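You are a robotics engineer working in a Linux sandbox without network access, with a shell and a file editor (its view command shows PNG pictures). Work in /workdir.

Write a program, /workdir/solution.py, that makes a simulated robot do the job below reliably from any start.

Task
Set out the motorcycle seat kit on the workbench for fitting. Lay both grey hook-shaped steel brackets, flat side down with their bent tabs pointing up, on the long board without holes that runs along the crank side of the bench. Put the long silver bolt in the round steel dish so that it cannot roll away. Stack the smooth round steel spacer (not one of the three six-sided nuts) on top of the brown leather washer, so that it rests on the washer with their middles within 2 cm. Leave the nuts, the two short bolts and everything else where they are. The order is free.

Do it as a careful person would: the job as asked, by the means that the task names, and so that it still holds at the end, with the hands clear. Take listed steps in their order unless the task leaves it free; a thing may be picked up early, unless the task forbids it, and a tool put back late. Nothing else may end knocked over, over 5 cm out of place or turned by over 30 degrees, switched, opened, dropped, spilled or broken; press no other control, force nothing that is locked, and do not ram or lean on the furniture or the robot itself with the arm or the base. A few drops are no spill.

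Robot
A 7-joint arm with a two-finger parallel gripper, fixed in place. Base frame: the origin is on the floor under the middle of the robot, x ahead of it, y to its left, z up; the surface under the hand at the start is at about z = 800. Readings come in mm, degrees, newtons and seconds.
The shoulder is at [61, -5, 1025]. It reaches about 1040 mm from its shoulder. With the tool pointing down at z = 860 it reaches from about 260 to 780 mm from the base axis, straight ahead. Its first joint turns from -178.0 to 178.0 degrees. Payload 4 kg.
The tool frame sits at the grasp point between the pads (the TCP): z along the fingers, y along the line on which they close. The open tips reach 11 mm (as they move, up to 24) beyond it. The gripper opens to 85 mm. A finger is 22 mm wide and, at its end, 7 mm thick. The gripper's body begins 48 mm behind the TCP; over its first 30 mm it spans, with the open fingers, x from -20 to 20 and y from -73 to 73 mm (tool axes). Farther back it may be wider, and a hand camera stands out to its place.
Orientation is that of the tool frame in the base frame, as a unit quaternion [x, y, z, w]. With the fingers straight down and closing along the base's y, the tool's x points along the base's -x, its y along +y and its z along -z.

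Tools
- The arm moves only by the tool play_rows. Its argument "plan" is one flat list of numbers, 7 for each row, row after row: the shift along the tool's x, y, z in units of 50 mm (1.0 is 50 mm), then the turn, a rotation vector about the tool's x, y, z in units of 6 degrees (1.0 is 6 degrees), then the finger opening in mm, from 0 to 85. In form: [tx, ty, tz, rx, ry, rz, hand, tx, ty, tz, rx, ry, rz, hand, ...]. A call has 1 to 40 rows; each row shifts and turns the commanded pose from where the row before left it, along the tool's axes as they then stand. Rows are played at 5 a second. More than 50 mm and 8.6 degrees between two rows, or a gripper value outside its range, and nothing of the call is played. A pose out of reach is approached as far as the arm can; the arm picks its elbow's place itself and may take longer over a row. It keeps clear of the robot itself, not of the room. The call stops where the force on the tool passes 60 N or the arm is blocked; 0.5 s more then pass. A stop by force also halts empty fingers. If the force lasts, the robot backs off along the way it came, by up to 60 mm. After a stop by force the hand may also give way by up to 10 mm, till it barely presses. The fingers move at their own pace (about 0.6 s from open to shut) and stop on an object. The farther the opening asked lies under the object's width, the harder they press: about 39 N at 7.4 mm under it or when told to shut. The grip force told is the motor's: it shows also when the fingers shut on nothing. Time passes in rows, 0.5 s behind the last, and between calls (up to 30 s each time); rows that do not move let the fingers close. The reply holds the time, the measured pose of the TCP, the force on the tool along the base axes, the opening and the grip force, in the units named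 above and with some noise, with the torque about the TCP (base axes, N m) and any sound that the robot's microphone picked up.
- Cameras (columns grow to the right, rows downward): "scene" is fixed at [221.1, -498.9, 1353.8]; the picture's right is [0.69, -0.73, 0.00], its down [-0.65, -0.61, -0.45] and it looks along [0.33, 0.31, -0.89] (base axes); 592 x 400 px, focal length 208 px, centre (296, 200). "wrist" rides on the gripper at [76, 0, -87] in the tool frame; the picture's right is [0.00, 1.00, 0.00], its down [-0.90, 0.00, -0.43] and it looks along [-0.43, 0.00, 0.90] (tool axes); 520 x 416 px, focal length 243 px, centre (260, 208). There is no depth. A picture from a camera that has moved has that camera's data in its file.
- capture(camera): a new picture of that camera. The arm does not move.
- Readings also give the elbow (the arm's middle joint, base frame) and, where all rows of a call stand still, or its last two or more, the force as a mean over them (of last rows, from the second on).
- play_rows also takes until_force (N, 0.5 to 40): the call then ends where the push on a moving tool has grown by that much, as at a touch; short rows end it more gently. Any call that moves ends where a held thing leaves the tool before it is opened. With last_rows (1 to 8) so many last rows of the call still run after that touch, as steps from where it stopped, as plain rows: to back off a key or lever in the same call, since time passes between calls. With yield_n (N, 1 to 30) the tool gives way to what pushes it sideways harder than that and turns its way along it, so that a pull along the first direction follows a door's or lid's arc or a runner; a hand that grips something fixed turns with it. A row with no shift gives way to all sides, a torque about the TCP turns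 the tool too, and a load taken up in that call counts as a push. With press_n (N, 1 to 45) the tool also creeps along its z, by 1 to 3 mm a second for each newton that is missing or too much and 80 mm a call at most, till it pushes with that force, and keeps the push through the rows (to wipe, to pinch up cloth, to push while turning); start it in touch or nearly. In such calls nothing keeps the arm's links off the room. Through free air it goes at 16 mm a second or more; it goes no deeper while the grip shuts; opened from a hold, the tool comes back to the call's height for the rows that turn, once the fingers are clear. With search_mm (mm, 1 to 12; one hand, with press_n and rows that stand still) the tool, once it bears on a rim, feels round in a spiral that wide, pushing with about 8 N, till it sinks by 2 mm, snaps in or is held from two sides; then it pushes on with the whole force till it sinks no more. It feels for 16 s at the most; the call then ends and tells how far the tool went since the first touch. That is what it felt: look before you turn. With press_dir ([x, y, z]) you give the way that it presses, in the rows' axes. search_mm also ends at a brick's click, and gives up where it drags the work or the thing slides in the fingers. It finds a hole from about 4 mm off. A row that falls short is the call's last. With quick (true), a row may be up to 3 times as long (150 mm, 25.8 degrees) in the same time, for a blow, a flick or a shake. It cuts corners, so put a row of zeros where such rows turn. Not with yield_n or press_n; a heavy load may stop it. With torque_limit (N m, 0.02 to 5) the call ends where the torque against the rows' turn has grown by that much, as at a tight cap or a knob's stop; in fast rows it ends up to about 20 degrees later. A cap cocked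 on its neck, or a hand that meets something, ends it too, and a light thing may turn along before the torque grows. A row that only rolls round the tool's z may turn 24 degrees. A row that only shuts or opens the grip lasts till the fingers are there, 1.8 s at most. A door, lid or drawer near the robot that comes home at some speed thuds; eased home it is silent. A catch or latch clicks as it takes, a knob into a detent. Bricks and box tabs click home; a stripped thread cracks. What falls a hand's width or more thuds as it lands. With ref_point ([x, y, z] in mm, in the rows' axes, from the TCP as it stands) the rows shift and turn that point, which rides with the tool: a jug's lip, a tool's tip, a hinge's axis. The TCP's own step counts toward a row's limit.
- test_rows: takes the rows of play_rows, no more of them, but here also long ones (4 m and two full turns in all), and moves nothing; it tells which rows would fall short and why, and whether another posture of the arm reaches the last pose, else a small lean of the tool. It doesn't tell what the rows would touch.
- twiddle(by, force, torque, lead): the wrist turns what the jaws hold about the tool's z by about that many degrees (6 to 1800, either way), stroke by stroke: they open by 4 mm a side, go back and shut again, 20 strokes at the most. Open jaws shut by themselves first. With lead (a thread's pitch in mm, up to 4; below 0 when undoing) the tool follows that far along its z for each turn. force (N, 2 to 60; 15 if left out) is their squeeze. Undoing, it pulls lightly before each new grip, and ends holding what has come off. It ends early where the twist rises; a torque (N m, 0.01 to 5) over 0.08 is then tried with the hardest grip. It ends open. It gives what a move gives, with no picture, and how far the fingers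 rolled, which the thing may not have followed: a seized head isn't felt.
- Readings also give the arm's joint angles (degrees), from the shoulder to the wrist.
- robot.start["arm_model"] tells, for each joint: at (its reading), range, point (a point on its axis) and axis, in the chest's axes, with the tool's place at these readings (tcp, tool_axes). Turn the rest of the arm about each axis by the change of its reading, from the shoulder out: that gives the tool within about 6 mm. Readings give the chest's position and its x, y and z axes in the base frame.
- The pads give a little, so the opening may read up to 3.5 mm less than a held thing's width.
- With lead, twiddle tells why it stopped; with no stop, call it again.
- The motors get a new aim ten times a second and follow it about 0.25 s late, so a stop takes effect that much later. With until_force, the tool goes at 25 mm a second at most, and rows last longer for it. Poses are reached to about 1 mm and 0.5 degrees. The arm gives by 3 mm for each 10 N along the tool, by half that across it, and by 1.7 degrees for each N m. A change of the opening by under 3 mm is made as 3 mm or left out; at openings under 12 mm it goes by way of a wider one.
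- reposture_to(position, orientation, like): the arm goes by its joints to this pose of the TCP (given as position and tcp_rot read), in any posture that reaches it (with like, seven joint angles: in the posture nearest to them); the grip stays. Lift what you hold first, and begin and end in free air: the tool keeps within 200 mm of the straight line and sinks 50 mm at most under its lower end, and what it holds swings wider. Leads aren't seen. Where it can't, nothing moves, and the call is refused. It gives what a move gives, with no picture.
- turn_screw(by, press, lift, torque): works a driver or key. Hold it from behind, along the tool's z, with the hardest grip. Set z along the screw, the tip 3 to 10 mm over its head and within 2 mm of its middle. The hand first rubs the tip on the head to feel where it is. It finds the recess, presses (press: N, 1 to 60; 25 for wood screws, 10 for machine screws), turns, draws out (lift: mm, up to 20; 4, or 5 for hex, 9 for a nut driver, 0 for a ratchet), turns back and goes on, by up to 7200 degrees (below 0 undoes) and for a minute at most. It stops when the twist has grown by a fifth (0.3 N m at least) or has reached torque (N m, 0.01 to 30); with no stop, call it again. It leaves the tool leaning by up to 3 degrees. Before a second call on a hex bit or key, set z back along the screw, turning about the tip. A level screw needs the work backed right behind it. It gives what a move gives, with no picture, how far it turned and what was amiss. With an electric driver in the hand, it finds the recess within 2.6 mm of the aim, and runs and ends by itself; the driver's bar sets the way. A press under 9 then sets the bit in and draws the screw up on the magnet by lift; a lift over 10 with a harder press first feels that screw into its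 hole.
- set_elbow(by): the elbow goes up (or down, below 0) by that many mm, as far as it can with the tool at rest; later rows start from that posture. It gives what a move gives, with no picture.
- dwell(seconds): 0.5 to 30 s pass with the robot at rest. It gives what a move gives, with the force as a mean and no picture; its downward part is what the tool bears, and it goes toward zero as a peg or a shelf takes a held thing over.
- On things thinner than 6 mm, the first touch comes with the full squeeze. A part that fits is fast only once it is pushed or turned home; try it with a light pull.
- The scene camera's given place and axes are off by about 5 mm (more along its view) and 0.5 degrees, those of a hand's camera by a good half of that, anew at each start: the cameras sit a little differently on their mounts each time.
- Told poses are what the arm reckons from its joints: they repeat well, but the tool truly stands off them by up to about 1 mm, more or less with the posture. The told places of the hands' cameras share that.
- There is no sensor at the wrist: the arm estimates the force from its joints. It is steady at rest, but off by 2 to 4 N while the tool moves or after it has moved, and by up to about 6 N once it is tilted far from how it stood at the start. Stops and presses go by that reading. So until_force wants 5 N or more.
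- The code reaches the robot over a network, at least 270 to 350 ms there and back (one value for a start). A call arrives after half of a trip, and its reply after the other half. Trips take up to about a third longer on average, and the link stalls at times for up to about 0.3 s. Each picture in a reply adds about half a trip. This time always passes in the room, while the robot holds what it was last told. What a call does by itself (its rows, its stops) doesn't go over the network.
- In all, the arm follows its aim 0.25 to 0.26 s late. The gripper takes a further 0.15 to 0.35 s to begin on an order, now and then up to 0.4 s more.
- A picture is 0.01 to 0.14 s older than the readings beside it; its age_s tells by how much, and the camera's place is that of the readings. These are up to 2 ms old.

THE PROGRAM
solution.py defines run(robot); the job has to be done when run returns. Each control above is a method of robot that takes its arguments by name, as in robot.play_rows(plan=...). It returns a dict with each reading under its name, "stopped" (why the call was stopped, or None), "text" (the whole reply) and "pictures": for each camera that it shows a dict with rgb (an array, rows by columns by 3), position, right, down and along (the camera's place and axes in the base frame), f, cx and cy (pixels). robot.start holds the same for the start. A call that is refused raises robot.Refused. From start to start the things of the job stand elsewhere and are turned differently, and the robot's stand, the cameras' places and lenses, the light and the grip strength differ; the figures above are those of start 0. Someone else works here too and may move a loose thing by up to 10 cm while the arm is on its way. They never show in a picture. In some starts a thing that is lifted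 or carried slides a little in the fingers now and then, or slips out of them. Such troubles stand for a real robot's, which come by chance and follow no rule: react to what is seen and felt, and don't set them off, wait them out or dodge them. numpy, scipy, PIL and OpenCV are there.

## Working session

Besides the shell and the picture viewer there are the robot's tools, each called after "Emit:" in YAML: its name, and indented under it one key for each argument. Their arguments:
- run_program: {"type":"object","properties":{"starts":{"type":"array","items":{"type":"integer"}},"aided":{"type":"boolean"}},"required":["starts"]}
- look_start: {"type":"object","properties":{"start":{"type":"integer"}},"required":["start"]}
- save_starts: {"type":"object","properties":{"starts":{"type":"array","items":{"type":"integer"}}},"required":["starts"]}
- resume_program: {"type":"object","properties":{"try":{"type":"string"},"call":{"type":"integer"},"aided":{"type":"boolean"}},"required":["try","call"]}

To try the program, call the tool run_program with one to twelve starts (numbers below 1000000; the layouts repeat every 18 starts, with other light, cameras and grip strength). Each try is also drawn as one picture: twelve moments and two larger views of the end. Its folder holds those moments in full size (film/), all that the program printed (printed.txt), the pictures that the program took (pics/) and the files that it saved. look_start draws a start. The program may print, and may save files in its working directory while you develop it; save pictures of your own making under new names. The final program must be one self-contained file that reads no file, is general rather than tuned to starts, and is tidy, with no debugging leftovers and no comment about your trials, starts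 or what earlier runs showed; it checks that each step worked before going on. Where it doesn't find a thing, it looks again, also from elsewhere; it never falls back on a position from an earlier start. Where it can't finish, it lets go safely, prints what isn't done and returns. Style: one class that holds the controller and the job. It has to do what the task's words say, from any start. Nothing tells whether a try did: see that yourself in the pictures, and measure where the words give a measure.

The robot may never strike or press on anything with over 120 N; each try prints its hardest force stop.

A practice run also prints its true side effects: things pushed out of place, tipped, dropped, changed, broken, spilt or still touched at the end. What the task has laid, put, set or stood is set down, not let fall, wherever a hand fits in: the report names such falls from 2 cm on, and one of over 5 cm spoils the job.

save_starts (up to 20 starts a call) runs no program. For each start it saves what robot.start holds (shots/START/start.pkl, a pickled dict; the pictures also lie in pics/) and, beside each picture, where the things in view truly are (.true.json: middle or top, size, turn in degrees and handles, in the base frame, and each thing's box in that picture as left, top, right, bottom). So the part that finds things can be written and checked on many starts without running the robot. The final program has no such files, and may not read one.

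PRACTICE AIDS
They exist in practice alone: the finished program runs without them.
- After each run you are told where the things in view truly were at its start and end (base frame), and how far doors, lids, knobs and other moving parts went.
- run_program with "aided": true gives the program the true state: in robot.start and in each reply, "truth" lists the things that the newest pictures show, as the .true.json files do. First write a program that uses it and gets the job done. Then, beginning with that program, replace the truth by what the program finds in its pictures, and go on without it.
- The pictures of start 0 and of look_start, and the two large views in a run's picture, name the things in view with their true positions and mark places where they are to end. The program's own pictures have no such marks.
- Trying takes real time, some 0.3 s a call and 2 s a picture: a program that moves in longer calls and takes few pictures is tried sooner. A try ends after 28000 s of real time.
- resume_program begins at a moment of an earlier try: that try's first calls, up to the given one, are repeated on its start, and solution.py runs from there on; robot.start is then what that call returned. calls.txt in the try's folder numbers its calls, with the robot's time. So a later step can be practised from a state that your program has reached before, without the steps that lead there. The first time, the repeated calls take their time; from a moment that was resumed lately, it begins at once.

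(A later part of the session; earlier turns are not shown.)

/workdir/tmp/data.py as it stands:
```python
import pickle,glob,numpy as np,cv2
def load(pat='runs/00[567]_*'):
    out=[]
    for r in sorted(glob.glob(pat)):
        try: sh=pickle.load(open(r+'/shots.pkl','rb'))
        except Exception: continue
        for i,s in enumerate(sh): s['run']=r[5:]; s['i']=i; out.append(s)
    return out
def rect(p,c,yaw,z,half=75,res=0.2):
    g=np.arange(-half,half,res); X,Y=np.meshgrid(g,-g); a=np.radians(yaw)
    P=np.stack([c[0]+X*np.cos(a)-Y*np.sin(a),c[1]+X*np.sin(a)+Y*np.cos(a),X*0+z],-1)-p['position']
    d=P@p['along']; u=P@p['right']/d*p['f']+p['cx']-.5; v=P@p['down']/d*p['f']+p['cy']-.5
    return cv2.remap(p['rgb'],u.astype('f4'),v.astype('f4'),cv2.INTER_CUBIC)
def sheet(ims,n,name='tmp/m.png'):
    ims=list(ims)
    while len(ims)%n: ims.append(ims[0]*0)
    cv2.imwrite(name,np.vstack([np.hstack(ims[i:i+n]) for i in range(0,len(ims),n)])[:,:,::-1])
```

```bash
cd /workdir; sed -n 660,1000p tmp/main.py; cat tmp/tail.py; cat tmp/t9.py; cat tmp/t8.py; cat tmp/dv.py; cat tmp/edit.py
```

```text
        rgb = cv2.GaussianBlur(picture.rgb, (0, 0), 0.4 * coarseness) if coarseness > 1.3 else picture.rgb
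        return Record(
            rgb=cv2.remap(rgb, pixels, None, cv2.INTER_LINEAR, borderMode=cv2.BORDER_REPLICATE),
            shown=(cv2.remap(picture.mask, pixels, None, cv2.INTER_NEAREST) > 0) & (np.hypot(x, y) < 1.2 * drop),
            corner=middle - half, grain=grain, blur=max(1, 1 / coarseness), nadir=eye[:2], drop=drop)

    @staticmethod
    def described(view):
        """Adds layers that change little with the light: edge direction as a doubled angle, and colours."""
        smooth = lambda layer, sigma: cv2.GaussianBlur(layer, (0, 0), sigma * view.blur)
        red, green, blue = smooth(view.rgb, 0.56).transpose(2, 0, 1)
        grey = (red + green + blue) / 3 + 8
        yellow, ruddy, view.light = (red - blue) / grey, (red - 2 * green + blue) / grey, np.log(grey)
        down, right = np.gradient([smooth(layer, 0.4) * view.blur for layer in (view.light, yellow, 2.5 * ruddy)],
                                  axis=(1, 2))
        weight = view.shown / ((right ** 2 + down ** 2).sum(0) + 0.07 ** 2)
        view.cos, view.sin = (down ** 2 - right ** 2).sum(0) * weight, -2 * (right * down).sum(0) * weight
        view.steel = (np.clip(1.3 - np.maximum(yellow, -yellow / 3) / 0.4, 0, 1) - 0.5) * view.shown
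        view.leather = 2.5 * np.clip(np.minimum(ruddy, yellow - 0.35), -0.2, 0.4) * view.shown
        view.hue = (green - blue) / np.maximum(red - blue, 5)
        view.clutter = np.clip(np.maximum(2 * view.steel, view.leather), 0, 1)
        return view

    def detail(self, picture, middle, half, level):
        return self.described(self.top_view(picture, middle, half, level, 0.7 * (picture.height - level) / picture.focus))

    @staticmethod
    def sample(view, layer, points):
        at = (points - view.corner) / view.grain
        return ndimage.map_coordinates(np.asarray(getattr(view, layer), np.float32), at.T[::-1], order=1)

    @staticmethod
    def pattern(shape, yaw, outline):
        """(layer, points, weights) whose weighted sum over a view scores a shape with this outline."""
        doubled = unit(2 * bearing(outline[:, 1] - outline[:, 0])) / len(outline)
        terms = [("cos", outline.mean(1), doubled[:, 0]), ("sin", outline.mean(1), doubled[:, 1])]
        if shape.colour:
            for points, sign in ((shape.inner, 1), (shape.outer, -1)):
                terms.append((shape.colour, turned(points, yaw), np.full(len(points), sign / len(points))))
        return terms

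    def score(self, view, shape, xy, yaw):
        """How well the shape fits here, with its raised parts drawn where the camera would see them."""
        spread = view.drop / (view.drop - shape.edges[..., 2:])
        outline = (turned(shape.edges[..., :2], yaw) + xy - view.nadir) * spread + view.nadir - xy
        return sum(self.sample(view, layer, xy + points) @ weights
                   for layer, points, weights in self.pattern(shape, yaw, outline))

    def ring_score(self, view, shape, xy):
        """Tells smooth rings from nuts, screws and holes: two round edges with an even face between."""
        at = lambda layer, radius: self.sample(view, layer, xy + circles(radius))
        doubled = unit(2 * bearing(circles(1)) + 180)
        edge = min(np.mean(at("cos", radius) * doubled[:, 0] + at("sin", radius) * doubled[:, 1])
                   for radius in (shape.bore, shape.radius))
        face, beside = (shape.bore + shape.radius) / 2, shape.radius + 3
        light = at("light", face)
        uneven = (np.median(abs(at("light", shape.bore + 1.6) - at("light", shape.radius - 1.6)))
                  + np.mean(abs(light - np.roll(light, 2))))
        contrast = np.percentile(at(shape.colour, face) - at(shape.colour, beside), 25)
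        if shape.colour == "steel":
            dark_bore = np.clip(np.median(light) - np.median(at("light", 2.2)), -1, 1)
            return edge - 1.5 * uneven + 0.4 * contrast + 0.3 * dark_bore
        too_dark = max(0, np.median(at("light", beside) - light) - 0.5)
        too_red = max(0, 0.27 - np.median(at("hue", face)))
        return edge - 1.5 * uneven + 2.5 * np.clip(contrast, -0.3, 0.3) - too_dark - 3 * too_red

    def rod_score(self, view, xy, yaw):
        """Tells the bolt from spanners and rails: two straight edges, its width apart, that stop at its ends."""
        def mean(layer, side, start=-40, end=40):
            points = np.c_[np.arange(start, end, 2), np.full((end - start) // 2, side)]
            return self.sample(view, layer, xy + turned(points, yaw)).mean()

        def edge(side, start, if_hidden):
            cos, sin, shown = (mean(layer, side, start, start + 26) for layer in ("cos", "sin", "shown"))
            return unit(2 * yaw) @ [cos, sin] + if_hidden * (1 - shown)

        shank = min(edge(side, start, 0.5) for start in (-39, -13, 13) for side in (-3.7, 3.7))
        beyond = max(min(edge(side, start, 0) for side in (-4, 4)) for start in (-80, 55))
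        core, flank, beside = ((mean("steel", -side) + mean("steel", side)) / 2 for side in (1.5, 5.5, 10))
        return shank - max(beyond, 0) + 0.5 * core - max(flank - beside - 0.45, 0)

    def matches(self, picture, name, middle, half):
        """The best fits of a shape within a square. A grade of 1 or more is a convincing one."""
        shape = SHAPES[name]
        size, is_ring = length(shape.outer).max(), name in ("washer", "spacer")
        grain = max(shape.grain, 0.7 * picture.height / picture.focus)
        view = self.described(self.top_view(picture, middle, half + size, shape.level, grain))
        reach, scores = int(size / grain) + 3, []
        for yaw in shape.yaws:
            kernels = {}
            for layer, points, weights in self.pattern(shape, yaw, turned(shape.edges[..., :2], yaw)):
                kernel = kernels.setdefault(layer, np.zeros((2 * reach + 1, 2 * reach + 1), np.float32))
                np.add.at(kernel, tuple(np.round(points / grain).astype(int).T[::-1] + reach), weights)
            scores.append(sum(cv2.filter2D(getattr(view, layer).astype(np.float32), -1, kernel,
                                           borderType=cv2.BORDER_CONSTANT) for layer, kernel in kernels.items()))
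        best = np.max(scores, 0)
        peaks = np.argwhere((best == ndimage.maximum_filter(best, reach)) & (best > 0.2))
        found = []
        for row, column in sorted(peaks, key=lambda peak: -best[tuple(peak)])[:12 if is_ring else 3]:
            yaw = shape.yaws[np.argmax([score[row, column] for score in scores])]
            guess = np.r_[view.corner + grain * np.array([column, row]), yaw]
            fine = self.detail(picture, guess[:2], size + 30, shape.level)
            fit = minimize(lambda p: -self.score(fine, shape, p[:2], p[2]), guess, method="Nelder-Mead", options=dict(
                initial_simplex=guess + np.vstack([np.zeros(3), np.diag([1, 1, 2])]), xatol=0.1, fatol=0.002))
            xy, yaw = fit.x[:2], fit.x[2]
            shown = self.sample(fine, "shown", xy + turned(shape.outer, yaw)).mean()
            if name == "long bolt":
                score = self.rod_score(fine, xy, yaw)
            else:
                score = self.ring_score(fine, shape, xy) if is_ring else -fit.fun / max(shown, 0.7)
            found.append(Record(xy=xy, yaw=yaw, grade=score / shape.accept, shown=shown, picture=picture))
        return found

    def sightings(self, picture, name):
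        """Where an aimed picture may show a thing. Only a good, whole, close view from above is a sure one."""
        for each in {name, TWIN.get(name, name)} - set(picture.matches):
            picture.matches[each] = self.matches(picture, each, picture.eye[:2], picture.height)
        close = picture.height < CLOSE + SHAPES[name].level + 25
        found = []
        for match in picture.matches[name]:
            rivals = picture.matches.get(TWIN.get(name), [])
            if not any(rival.grade > match.grade and length(rival.xy - match.xy) < 40 for rival in rivals):
                match.sure = (close and match.grade >= 1 and match.shown > 0.8
                              and length(match.xy - picture.aim) < 0.4 * picture.height)
                found.append(match)
        return found

    def spot(self, picture, name, place, within, grade=1.0):
        """The best sighting of a thing near a place, if it is good enough."""
        near = [match for match in self.matches(picture, name, place, within + 5)
                if match.grade >= grade and length(match.xy - place) <= within]
        return max(near, key=lambda match: match.grade, default=None)

    def calibrate(self):
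        """Finds how the camera sits on its mount, such that all pictures agree on the grain of the bench."""
        low = [picture for picture in self.pictures if picture.height < SCAN + 30][-16:]
        ties = [(a, b, *self.tie_points(a, b)) for a, b in combinations(low, 2) if length(a.eye - b.eye) < 300]

        def on_bench(picture, points, mount):
            eye, axes = self.camera(picture, mount)
            rays = (np.c_[points, np.full(len(points), BENCH_Z)] - picture.eye) @ picture.axes @ axes.T
            return eye[:2] + rays[:, :2] * (BENCH_Z - eye[2]) / rays[:, 2:]

        def misfit(mount):
            gaps = [(on_bench(a, in_a, mount) - on_bench(b, in_b, mount)).ravel() for a, b, in_a, in_b in ties]
            return np.concatenate(gaps + [mount / [4, 4, 4, 0.4, 0.4, 0.4]])

        mount = np.zeros(6)
        for scale in (4, 0.7):
            mount = least_squares(misfit, mount, loss="cauchy", f_scale=scale).x
        if length(mount[:3]) < 15 and length(mount[3:]) < 2:
            self.mount = mount

    def tie_points(self, a, b):
        """Points of the wood that two pictures both show, placed as each of them tells."""
        middle = (a.eye + b.eye) / 2
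        height = middle[2] - BENCH_Z
        views = [self.top_view(picture, middle[:2], height, 0, height / a.focus) for picture in (a, b)]
        textures, usable = [], True
        for view in views:
            light = np.log(view.rgb.mean(-1) + 8)
            relief = cv2.GaussianBlur(light, (0, 0), 1) - cv2.GaussianBlur(light, (0, 0), 5)
            textures.append((128 + 120 * np.tanh(5 * relief)).astype(np.uint8))
            red, green, blue = cv2.GaussianBlur(view.rgb, (0, 0), 4).transpose(2, 0, 1)
            usable = usable & view.shown & (red - blue > 0.5 * green)
        usable = cv2.erode(usable.astype(np.uint8), np.ones((15, 15)))
        in_a = cv2.goodFeaturesToTrack(textures[0], 150, 0.03, 10, mask=usable, blockSize=7)
        if in_a is None:
            return np.zeros((0, 2)), np.zeros((0, 2))
        in_b, there, _ = cv2.calcOpticalFlowPyrLK(*textures, in_a, None, winSize=(21, 21), maxLevel=2)
        again, back, _ = cv2.calcOpticalFlowPyrLK(*textures[::-1], in_b, None, winSize=(21, 21), maxLevel=2)
        good = ((there & back) > 0) & (length(again - in_a) < 0.4)
        return [views[0].corner + views[0].grain * points[good] for points in (in_a, in_b)]

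    # ---- Moving ----

    def measured_pose(self):
        heading, pitch, roll = Rotation.from_quat(self.state["tcp_rot"]).as_euler("ZYX", degrees=True)
        return np.r_[self.state["position"], heading, -pitch, wrap(roll - 180)]

    def straighten(self):
        """Rises and takes the posture with the elbow up and the camera on the far side of the hand."""
        self.move(raised(self.pose, max(BENCH_Z + 200 - self.pose[2], 0)))
        way = azimuth(self.pose)
        radius = np.clip(length(self.pose[:2] - SHOULDER[:2]), 380, 520)
        for height in (360, 300, 250):
            pose = np.r_[SHOULDER[:2] + radius * unit(way), BENCH_Z + height, way, 20, 0]
            try:
                self.state = self.robot.reposture_to(
                    position=pose[:3].tolist(), like=[float(way), 20, 0, 60, 0, 70, 0],
                    orientation=Rotation.from_matrix(tool_axes(*pose[3:])).as_quat().tolist())
            except self.robot.Refused:
                continue
            self.pose = self.measured_pose() if self.state["stopped"] else pose
            return

    def travel(self, pose):
        """Moves the open hand through free air, by way of a fresh posture if it doesn't get there."""
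        if self.move(pose, OPEN) or (not self.state["stopped"] and self.move(pose)):
            return True
        self.straighten()
        return self.move(pose) or (not self.state["stopped"] and self.move(pose))

    def set_fingers(self, opening):
        return self.move(self.pose, opening)

    def move(self, goal, opening=None, step=45, **guard):
        self.opening = self.opening if opening is None else opening
        return self.follow(self.route(goal, step), **guard)

    def route(self, goal, step):
        """Poses that lead to the goal in a sweep round the shoulder, the wrist never rolling through its stop."""
        start, end = (np.r_[azimuth(pose), length(pose[:2] - SHOULDER[:2]), pose[2], wrap(pose[3] - azimuth(pose)),
                            pose[4:]] for pose in (self.pose, goal))
        change = end - start
        travel = length([np.radians(change[0]) * max(start[1], end[1]), change[1], change[2]])
        turn = length([change[0] + change[3], change[4], change[5]])
        count = int(np.ceil(max(travel / step, turn / 7.5, 1)))
        way, radius, z, roll, lean, side = np.linspace(start, end, count + 1)[1:].T
        return np.c_[SHOULDER[:2] + radius[:, None] * unit(way), z, way + roll, lean, side]

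    def follow(self, path, **guard):
        """Plays a path of poses and tells whether the hand got to its end."""
        rows = []
        for before, after in zip([self.pose, *path], path):
            axes = tool_axes(*before[3:])
            turn = Rotation.from_matrix(axes.T @ tool_axes(*after[3:])).as_rotvec(degrees=True)
            rows.append(np.r_[(after[:3] - before[:3]) @ axes / 50, turn / 6, self.opening])
        for first in range(0, len(rows), 40):
            self.state = self.robot.play_rows(plan=np.ravel(rows[first:first + 40]).tolist(), **guard)
            if self.state["stopped"]:
                break
        self.pose, measured = path[-1].copy(), self.measured_pose()
        stopped = self.state["stopped"]
        if not stopped:
            return length(measured[:3] - self.pose[:3]) < 4
        if guard and "measured" not in stopped:
            self.pose[2] = measured[2]
        else:
            self.pose = measured
        return False


def run(robot):
    KitJob(robot).run()


# ---- DEV TAIL ----
import time as _t, pickle as _pk, traceback as _tb
_truth={}; _seen=[]; _depth=[0]; _shots=[]
def _f(x):
    if isinstance(x,np.ndarray): return str(np.round(x,1).tolist()) if x.size<9 else 'arr%s'%(x.shape,)
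    if isinstance(x,Record):
        if hasattr(x,'grade'): return '<%s y%.0f g%.2f s%.2f>'%(_f(x.xy),x.yaw,x.grade,x.shown)
        return 'pic%d'%getattr(x,'n',-1)
    if isinstance(x,(float,np.floating)): return '%.1f'%x
    if isinstance(x,(list,tuple)): return '('+','.join(_f(i) for i in x[:3])+')'
    return str(x)
def _log(*a): print(' '*_depth[0]+' '.join(map(str,a)),file=open('log.txt','a'))
def _wrap(name,enter=False,extra=None):
    fn=getattr(KitJob,name)
    def w(self,*a,**k):
        if name=='locate' and a[0] in self.things: return True
        if enter: _log('>',name,*map(_f,a),'t=%.0f'%self.state.get('time',0)); _depth[0]+=1
        try: r=fn(self,*a,**k)
        finally: _depth[0]-=enter
        if name!='follow' or not r: _log('<' if enter else '.',name,*map(_f,a if name!='follow' else [a[0][-1]]),'=',_f(r),extra(self,a,r) if extra else '')
        return r
    setattr(KitJob,name,w)
_prep=KitJob.prepared
def _prepared(self,shot,aim):
    p=_prep(self,shot,aim); p.n=len(_shots); _shots.append(dict(pic=shot,aim=aim,opening=self.opening,mount=self.mount.copy(),pose=self.pose.copy(),truth=dict(_truth),seen=list(_seen))); return p
KitJob.prepared=_prepared
for _n in('set_out','pick','deliver','is_in_place','put_back'): _wrap(_n,True)
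_wrap('locate',True,lambda s,a,r:_f(s.things.get(a[0])))
for _n in('look','spot','plan_grip','feel_down','straighten','goal_for','find_board'): _wrap(_n)
_wrap('calibrate',False,lambda s,a,r:_f(s.mount))
_wrap('follow',False,lambda s,a,r:'%s w%.1f f%.0f %s'%((s.state['stopped'] or '')[:50],s.state['width'],s.state['grip_force'],'' if r or s.state['stopped'] else str(s.state['position'])+str(s.state['joint angles'])))
class _Spy:
    def __init__(s,r): s._r=r
    def __getattr__(s,n): return getattr(s._r,n)
    def capture(s,**k):
        o=s._r.capture(**k); _seen[:]=o.get('truth') or []
        for t in _seen: _truth[t['name']]=t
        return o
def run(robot):
    j=KitJob(_Spy(robot)); t0=_t.process_time()
    try: j.run()
    except Exception: print(_tb.format_exc())
    finally:
        print('pics',len(_shots),'cpu %.0f'%(_t.process_time()-t0))
        _pk.dump(dict(shots=_shots,board=j.board,wood=j.wood_map()),open('dev.pkl','wb'))
import dv,re,glob; from dv import *
ims=[]
for run in sys.argv[1:]:
    S=shots(run); T=S[-1]['truth']; n=next(i for i,s in enumerate(S) if s['pic']['position'][2]<1200)
    J.pictures=[pic(run,k,False) for k in range(n)]; J.home=S[0]['aim']; J.board=None; J.bench=False; ok=J.find_board()
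    w=J.wood_map(); im=np.zeros(w.shape+(3,),np.uint8); im[w>0]=(200,150,60); im[w<0]=(70,70,70); b=J.bench_map(0); im[b&(w<=0)]+=np.array((30,60,130),np.uint8)
    if ok: im[J.board>=105]=(0,200,0)
    im=cv2.resize(im,None,fx=2,fy=2,interpolation=cv2.INTER_NEAREST)
    px=lambda xy:tuple(int(v) for v in (np.array(xy[:2])+1200)/5)
    for k in T:
        cv2.circle(im,px(T[k]['centre']),12 if 'dish' in k else 3,(255,0,0),1)
    for p in J.pictures: cv2.drawMarker(im,px(p.aim),(255,255,255),markerSize=8)
    ims.append(im[40:440,160:480]); dv._c.clear()
ims+=[0*ims[0]]*(-len(ims)%6)
cv2.imwrite('/workdir/tmp/m.png',np.vstack([np.hstack(ims[i:i+6]) for i in range(0,len(ims),6)])[...,::-1])
import dv,re; from dv import *
TN={'narrow bracket':'left seat bracket','wide bracket':'right seat bracket','long bolt':'long bolt','bolt in dish':'long bolt','dish':'steel parts dish','washer':'leather washer','spacer':'steel spacer','spacer on washer':'steel spacer'}
# usage: run:name[:from-to] ...
rows=[]
for a in sys.argv[1:]:
    run,name,*r=a.split(':'); S=shots(run); lo,hi=map(int,r[0].split('-')) if r else (0,len(S)); ims=[]; o=[]
    half=int(length(SHAPES[name].outer).max()*1.3+15)
    for i,s in list(enumerate(S))[lo:hi+1]:
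        T=s['truth'].get(TN[name]) or next((x['truth'][TN[name]] for x in S[i:] if TN[name] in x['truth']),None)
        if not T: continue
        c=np.array(T['centre'][:2]); e=np.array(s['pic']['position'])
        if e[2]<1120 and length(e[:2]-c)<.6*(e[2]-800) and len(ims)<8:
            p=pic(run,i); m=J.spot(p,name,c,12,-9); v=J.top_view(p,c,half,SHAPES[name].level,half/110)
            im=np.ascontiguousarray(np.clip(v.rgb,0,255).astype(np.uint8)[:220,:220]); t='%d h%d %.2f'%(i,e[2]-800,m.grade if m else -9)
            cv2.putText(im,t,(3,14),0,.5,(0,255,0),1); ims.append(im); o.append(t)
    print(a,o); rows.append(np.hstack(ims+[np.zeros((220,220,3),np.uint8)]*(8-len(ims))))
cv2.imwrite('/workdir/tmp/m.png',np.vstack(rows)[...,::-1])
import sys,pickle,glob; sys.path.insert(0,'/workdir/tmp')
from main import *
from data import sheet
cv2.setNumThreads(1)
J=KitJob(Record(start=dict(position=[500,0,1000],tcp_rot=[0,1,0,0])))
_c={}
def shots(run):
    if run not in _c: _c[run]=pickle.load(open('/workdir/runs/%s/dev.pkl'%run,'rb'))['shots']
    return _c[run]
def pic(run,i,mount=True):
    S=shots(run); s=S[i]; J.opening=s['opening']; J.mount=S[-1]['mount'] if mount else s['mount']; return J.prepared(s['pic'],s['aim'])
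p='/workdir/tmp/main.py'; s=open(p).read()
def rep(a,b):
    global s
    assert s.count(a)==1,(a,s.count(a)); s=s.replace(a,b)
def between(a,b,new):
    global s
    assert s.count(a)==1,(a,s.count(a)); i=s.index(a); j=s.index(b,i+1); s=s[:i]+new+s[j:]
def save(): open(p,'w').write(s)
```

```bash
cd /workdir; sed -i "s/    for k in T:/    for k in [k for k in T if 'centre' in T[k]]:/" tmp/t9.py; python3 tmp/t9.py $(ls runs | grep 015_)
```

```text
(no output)
```

View /workdir/tmp/m.png

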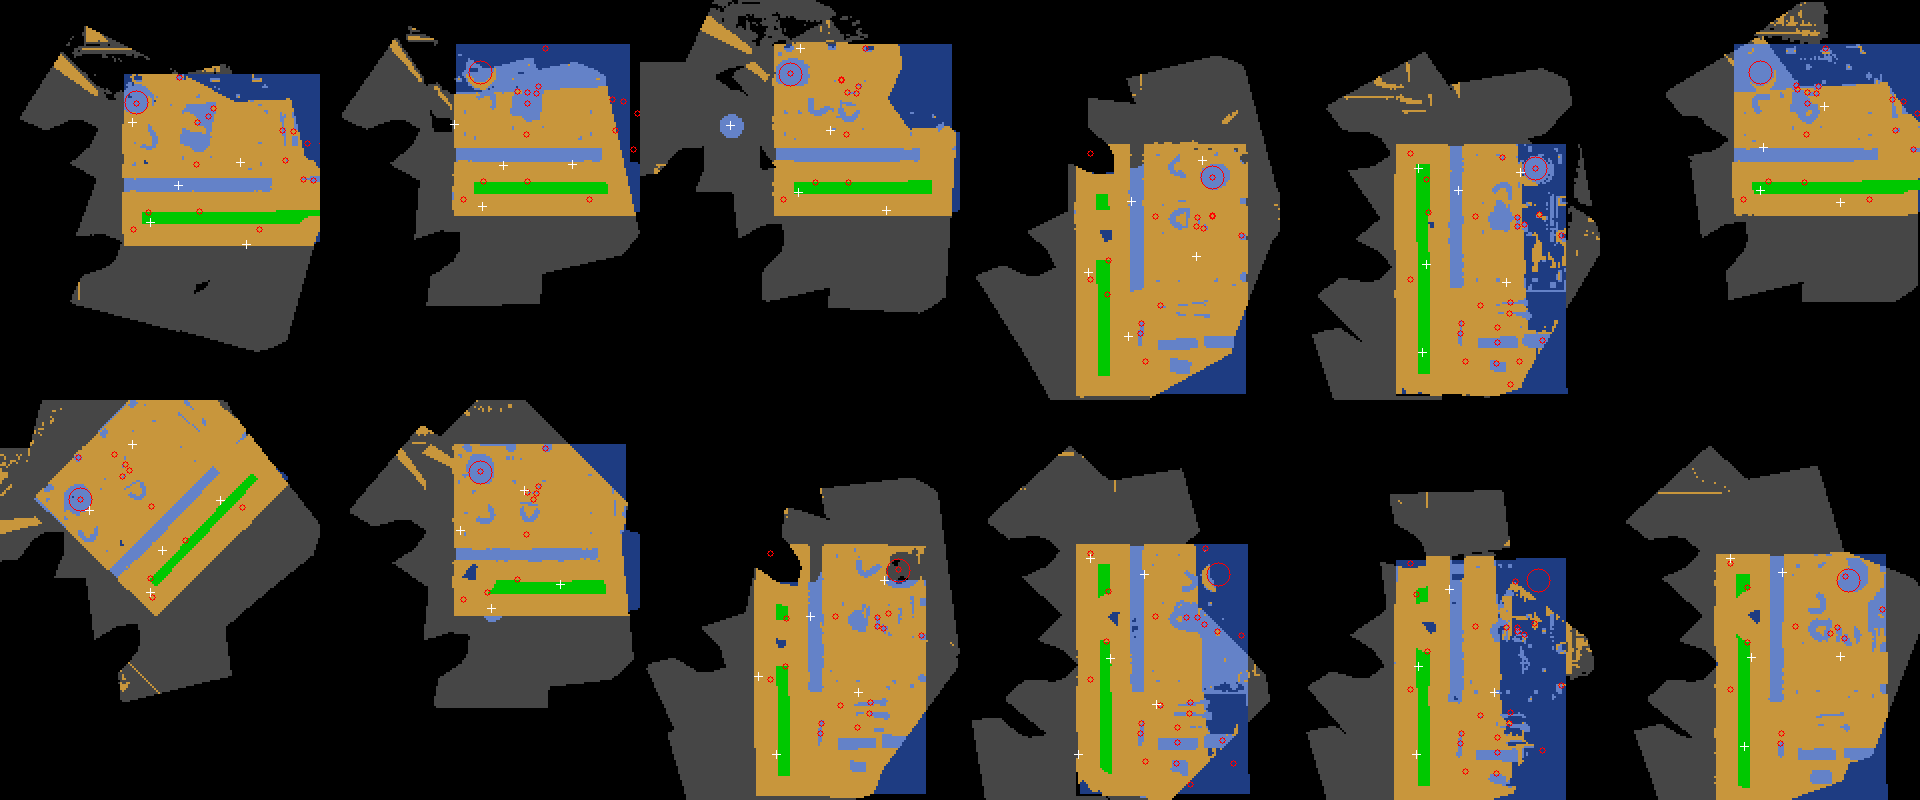

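```bash
cd /workdir; cat tmp/ev3.py; cat tmp/ev2.py; cat tmp/sum.py; ls runs | tr '\n' ' '; ls runs/015_start41 runs/009_start25; python3 tmp/t8.py "015_start41:spacer on washer:100-110" "015_start36:spacer:0-30" "015_start40:bolt in dish:147-160" "009_start25:spacer on washer:20-65" "010_start25:spacer on washer:22-30"
```

```text
import sys; sys.argv=sys.argv[:1]; sys.path.insert(0,'/workdir/tmp')
from ev2 import *
RN={v:k for k,v in TN.items() if k not in('bolt in dish','spacer on washer')}
at=lambda s,n:np.array(s['truth'][n]['centre'][:2])
out={}
for i,s in enumerate(S):
    t=s['tag']; T=s['truth']
    def g(key,n,xy,w):
        p=pic(s); m=J.spot(p,n,xy,w,0); out.setdefault(key,[]).append((round(m.grade,2) if m else 0,i,round(m.shown,2) if m else 0)); return p,m
    if t.startswith('hover'): g(t,RN[t[6:]],at(s,t[6:]),12)
    if t.startswith('dest ') : g(t,RN[t[5:]],at(s,t[5:]),12)
    if t=='steel parts dish': g('empty dish','bolt in dish',at(s,t),30)
    if t=='long bolt' and T[t]['foot_top_z'][0]>806: g('bolt in dish','bolt in dish',at(s,'steel parts dish'),30)
    if t in('steel spacer','leather washer'):
        w=at(s,'leather washer') if 'leather washer' in T else None
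        key='stacked' if 'steel spacer' in T and T['steel spacer']['foot_top_z'][0]>803 else 'bare washer' if t=='leather washer' else 'bare spacer'
        if key=='bare spacer': w=at(s,t)
        p,m=g(key,'spacer on washer',w,10)
        if m:
            xy=m.xy+w-at(s,'steel spacer') if key=='stacked' else m.xy
            v=J.detail(p,xy,30,5); rim,beside=(J.sample(v,'leather',xy+circles(r)) for r in(10.5,16))
            out.setdefault(key+' rim',[]).append((round(np.percentile(rim,75)-np.median(beside),2),i,0))
for k,v in out.items(): print(k,len(v),*['%.2f(%d,%.1f)'%x for x in sorted(v)[:5]],'...',*['%.2f(%d)'%x[:2] for x in sorted(v)[-3:]])
import sys,time,pickle; sys.path.insert(0,'/workdir/tmp')
from data import load
from main import *
from multiprocessing import Pool
cv2.setNumThreads(1)
TN={'narrow bracket':'left seat bracket','wide bracket':'right seat bracket','long bolt':'long bolt','bolt in dish':'long bolt','dish':'steel parts dish','washer':'leather washer','spacer':'steel spacer','spacer on washer':'steel spacer'}
S=load(sys.argv[2] if len(sys.argv)>2 else 'runs/00[567]_*')
J=KitJob(Record(start=dict(position=[500,0,1000],tcp_rot=[0,1,0,0])))
def pic(s):
    J.opening=OPEN if s['width']>75 else 0
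    return J.prepared(s['pic'],np.array(s['pic']['position'][:2]))
def cls(s):
    h=s['pic']['position'][2]-800; return 'high' if h>400 else 'mid' if h>250 else 'near'
def one(a):
    i,n=a; s=S[i]; tr=s['truth'].get(TN[n]); res=[]
    if tr is None: return []
    c=np.array(tr['centre'][:2]); p=pic(s); yaw=tr['yaw']+(-90 if 'bolt' in n else 0)
    v=J.top_view(p,c,100,SHAPES[n].level,2.); vis=J.sample(v,'shown',turned(SHAPES[n].outer,yaw)+c).mean() if any(q['name']==TN[n] for q in s['seen']) else 0
    plain=abs(tr['foot_top_z'][0]-800)<3.5; hit=False
    if n=='washer' and s['truth']['steel spacer']['foot_top_z'][0]>803: plain=False
    for m in J.sightings(p,n):
        ok=length(m.xy-c)<10 and (len(SHAPES[n].yaws)==1 or abs(wrap((m.yaw-yaw)*(2 if 'bolt' in n else 1)))<20); hit|=ok
        if not plain and length(m.xy-c)<60: continue
        tw=[r.grade for r in p.matches.get(TWIN.get(n),[]) if length(r.xy-m.xy)<40]
        res.append(dict(i=i,cls=cls(s),ok=ok,g=m.grade,sure=m.sure,vis=vis,err=m.xy-c,dyaw=wrap(2*(m.yaw-yaw))/2,tw=max(tw,default=0),shown=m.shown,nad=length(m.xy-p.aim)/p.height))
    if not hit and vis>.9 and plain: res.append(dict(i=i,cls=cls(s),ok=True,g=0,sure=False,vis=vis,err=np.zeros(2),dyaw=0,tw=0,shown=vis,nad=length(c-p.aim)/p.height))
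    return res
if __name__=='__main__':
  for n in sys.argv[1].split(','):
    idx=[i for i,s in enumerate(S) if not s['tag'].startswith(('held','over ','hover','start','dest')) and (s['tag'] in('overview','scan','final') or TN[n][-7:] in s['tag'] or n in('washer','spacer'))]
    t0=time.time()
    with Pool(2) as P: R=sum(P.map(one,[(i,n) for i in idx]),[])
    print(n,'%.2f s/pic'%((time.time()-t0)*2/len(idx)))
    for c in('high','mid','near','nadir'):
        sel=(lambda r:r['cls']=='near' and r['nad']<.4 and r['shown']>.9) if c=='nadir' else (lambda r:r['cls']==c)
        tp=[r for r in R if sel(r) and r['ok'] and r['vis']>.9 and r['nad']<.9]; fp=[r for r in R if sel(r) and not r['ok']]
        if not tp: continue
        f=lambda r:'%.2f(%d)'%(r['g'],r['i']); tp.sort(key=lambda r:r['g']); fp.sort(key=lambda r:-r['g'])
        print(' ',c,len(tp),'true',*[f(r) for r in tp[:4]],'med',f(tp[len(tp)//2]),'false',*[f(r) for r in fp[:4]],'err',np.abs([r['err'] for r in tp]).max().round(1),np.percentile(np.abs([r['dyaw'] for r in tp]),[50,100]).round(1) if len(SHAPES[n].yaws)>1 else '','twin margin %.2f'%min(r['g']-r['tw'] for r in tp) if n in TWIN else '')
import sys,glob,re
for d in sorted(glob.glob('runs/%s_*'%sys.argv[1]),key=lambda d:int(d.split('start')[1])):
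    L=open(d+'/log.txt').read().split('\n'); ev=[]
    for l in L:
        t=l.strip()
        if 'left the tool' in t: ev.append('SLIP')
        elif t.startswith('< pick') and '= False' in t: ev.append('pickfail:'+t.split()[2])
        elif t.startswith('< deliver') and '= False' in t: ev.append('deliverfail')
        elif t.startswith('< is_in_place') and '= False' in t: ev.append('notinplace:'+t.split()[2])
        elif t.startswith('< locate') and '= False' in t: ev.append('notfound:'+t.split()[2])
        elif t.startswith('. spot') and '= None' in t: ev.append('nospot:'+t.split()[3])
        elif t.startswith('> put_back'): ev.append('putback')
        elif t.startswith('. follow') and '= False' in t and 'force on the tool changed' not in t: ev.append('short')
    g=[float(x) for l in L if l.strip().startswith('< locate') for x in re.findall(r' g([0-9.]+)',l)]
    sp=[float(x) for l in L if l.strip().startswith('. spot') for x in re.findall(r' g([0-9.]+)',l)]
    td=[l.split('= ')[1].strip() for l in L if 'feel_down' in l]
    print(d[5:],open(d+'/printed.txt').read().strip().split('\n')[-1],'ming %.2f spot %.2f'%(min(g,default=0),min(sp,default=0)),'td',','.join(td),'straighten',sum('straighten' in l for l in L),' '.join(ev))
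002_start1 003_start2 003_start4 004_start2 004_start4 005_start0 005_start9 006_start1 006_start12 006_start13 006_start16 006_start17 006_start3 006_start6 006_start7 007_start10 007_start11 007_start13 007_start16 007_start17 007_start8 008_start5 008_start9 009_start18 009_start19 009_start20 009_start21 009_start22 009_start24 009_start25 009_start26 009_start28 009_start29 009_start30 009_start31 010_start19 010_start20 010_start21 010_start22 010_start25 010_start26 011_start25 012_start25 013_start25 014_start19 014_start21 014_start22 014_start26 015_start36 015_start37 015_start38 015_start39 015_start40 015_start41 015_start42 015_start43 015_start44 015_start45 015_start46 015_start47 runs/009_start25:
calls.txt
dev.pkl
film
film.png
log.txt
pics
printed.txt
solution.py

runs/015_start41:
calls.txt
dev.pkl
film
film.png
log.txt
pics
printed.txt
solution.py
015_start41:spacer on washer:100-110 ['100 h204 1.89', '101 h160 -9.00', '102 h190 1.72', '103 h214 1.96', '104 h171 -9.00', '105 h191 1.57', '106 h211 1.91', '107 h167 -9.00']
015_start36:spacer:0-30 ['9 h201 0.70', '12 h201 1.10', '13 h201 0.56', '23 h202 1.08', '24 h200 0.75', '27 h201 1.33']
015_start40:bolt in dish:147-160 ['149 h232 -9.00', '150 h229 0.73', '151 h195 -9.00', '153 h195 -9.00', '160 h196 1.72']Traceback (most recent call last):
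  File "/workdir/tmp/t8.py", line 9, in <module>
    T=s['truth'].get(TN[name]) or next((x['truth'][TN[name]] for x in S[i:] if TN[name] in x['truth']),None)
      ~^^^^^^^^^
KeyError: 'truth'
```

View /workdir/tmp/m.png

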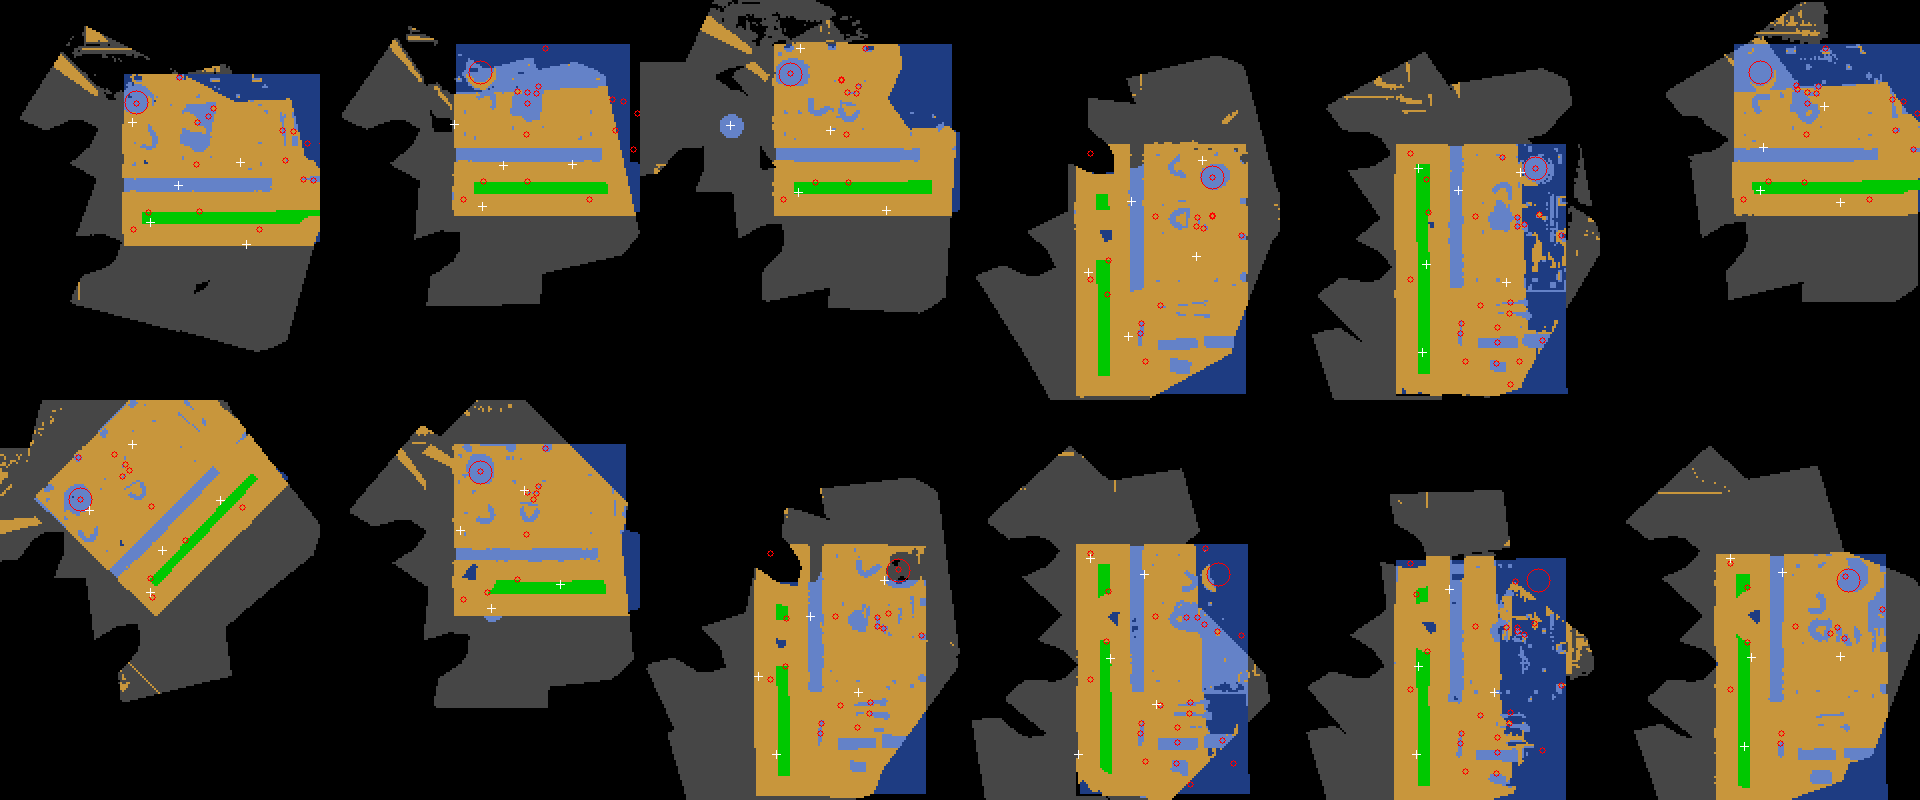

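```bash
cd /workdir; grep -h -A6 "> is_in_place spacer" runs/009_start25/log.txt | head -30; grep -h -A6 "> is_in_place spacer" runs/015_start41/log.txt | head -20;  grep -h -A6 "> is_in_place spacer" runs/010_start25/log.txt | head -20; ls runs/014_start19 runs/013_start25
```

```text
 > is_in_place spacer t=208
  . look [668.2, -503.2] 190.0 0 = pic21 
  . spot pic21 spacer on washer [668.2, -503.2] 8 = None 
  . look [684.1, -483.9] 190.0 50 = pic22 
  . spot pic22 spacer on washer [668.2, -503.2] 8 = None 
 < is_in_place spacer = False 
 > locate spacer t=213
--
> is_in_place spacer t=382
 . look [668.2, -503.2] 190.0 0 = pic62 
 . spot pic62 spacer on washer [668.2, -503.2] 8 = None 
 . look [684.1, -483.9] 190.0 50 = pic63 
 . spot pic63 spacer on washer [668.2, -503.2] 8 = None 
< is_in_place spacer = False 
> set_out spacer t=388
 > is_in_place spacer t=534
  . look [581.1, -575.9] 190.0 0 = pic102 
  . spot pic102 washer [581.1, -575.9] 150 = None 
  . spot pic102 spacer on washer [581.1, -575.9] 10 = <[581.0, -574.8] y7 g1.72 s1.00> 
 < is_in_place spacer = False 
 > locate spacer t=536
 < locate spacer = True <[581.1, -574.7] y7 g1.30 s1.00>
--
 > is_in_place spacer t=565
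  . look [580.7, -575.4] 190.0 0 = pic105 
  . spot pic105 washer [580.7, -575.4] 150 = None 
  . spot pic105 spacer on washer [580.7, -575.4] 10 = <[582.4, -577.4] y1 g1.57 s1.00> 
 < is_in_place spacer = False 
 > locate spacer t=568
 < locate spacer = True <[582.5, -577.4] y1 g1.30 s1.00>
--
 > is_in_place spacer t=596
  . look [582.8, -575.7] 190.0 0 = pic108 
  . spot pic108 washer [582.8, -575.7] 150 = None 
  . spot pic108 spacer on washer [582.8, -575.7] 10 = <[583.2, -576.7] y0 g1.63 s1.00> 
 > is_in_place spacer t=237
  . look [667.7, -502.3] 190.0 0 = pic24 
  . spot pic24 spacer on washer [667.7, -502.3] 8 = <[666.2, -503.6] y3 g1.93 s1.00> 
  . spot pic24 washer [667.7, -502.3] 150 = None 
 < is_in_place spacer = True 
< set_out spacer = True 
> is_in_place narrow bracket t=239
--
> is_in_place spacer t=251
 . look [667.7, -502.3] 190.0 0 = pic28 
 . spot pic28 spacer on washer [667.7, -502.3] 8 = <[666.2, -503.8] y4 g1.90 s1.00> 
 . spot pic28 washer [667.7, -502.3] 150 = None 
< is_in_place spacer = True 
runs/013_start25:
calls.txt
film
film.png
pics
printed.txt
solution.py

runs/014_start19:
calls.txt
exp.jsonl
film
film.png
pics
printed.txt
solution.py
```

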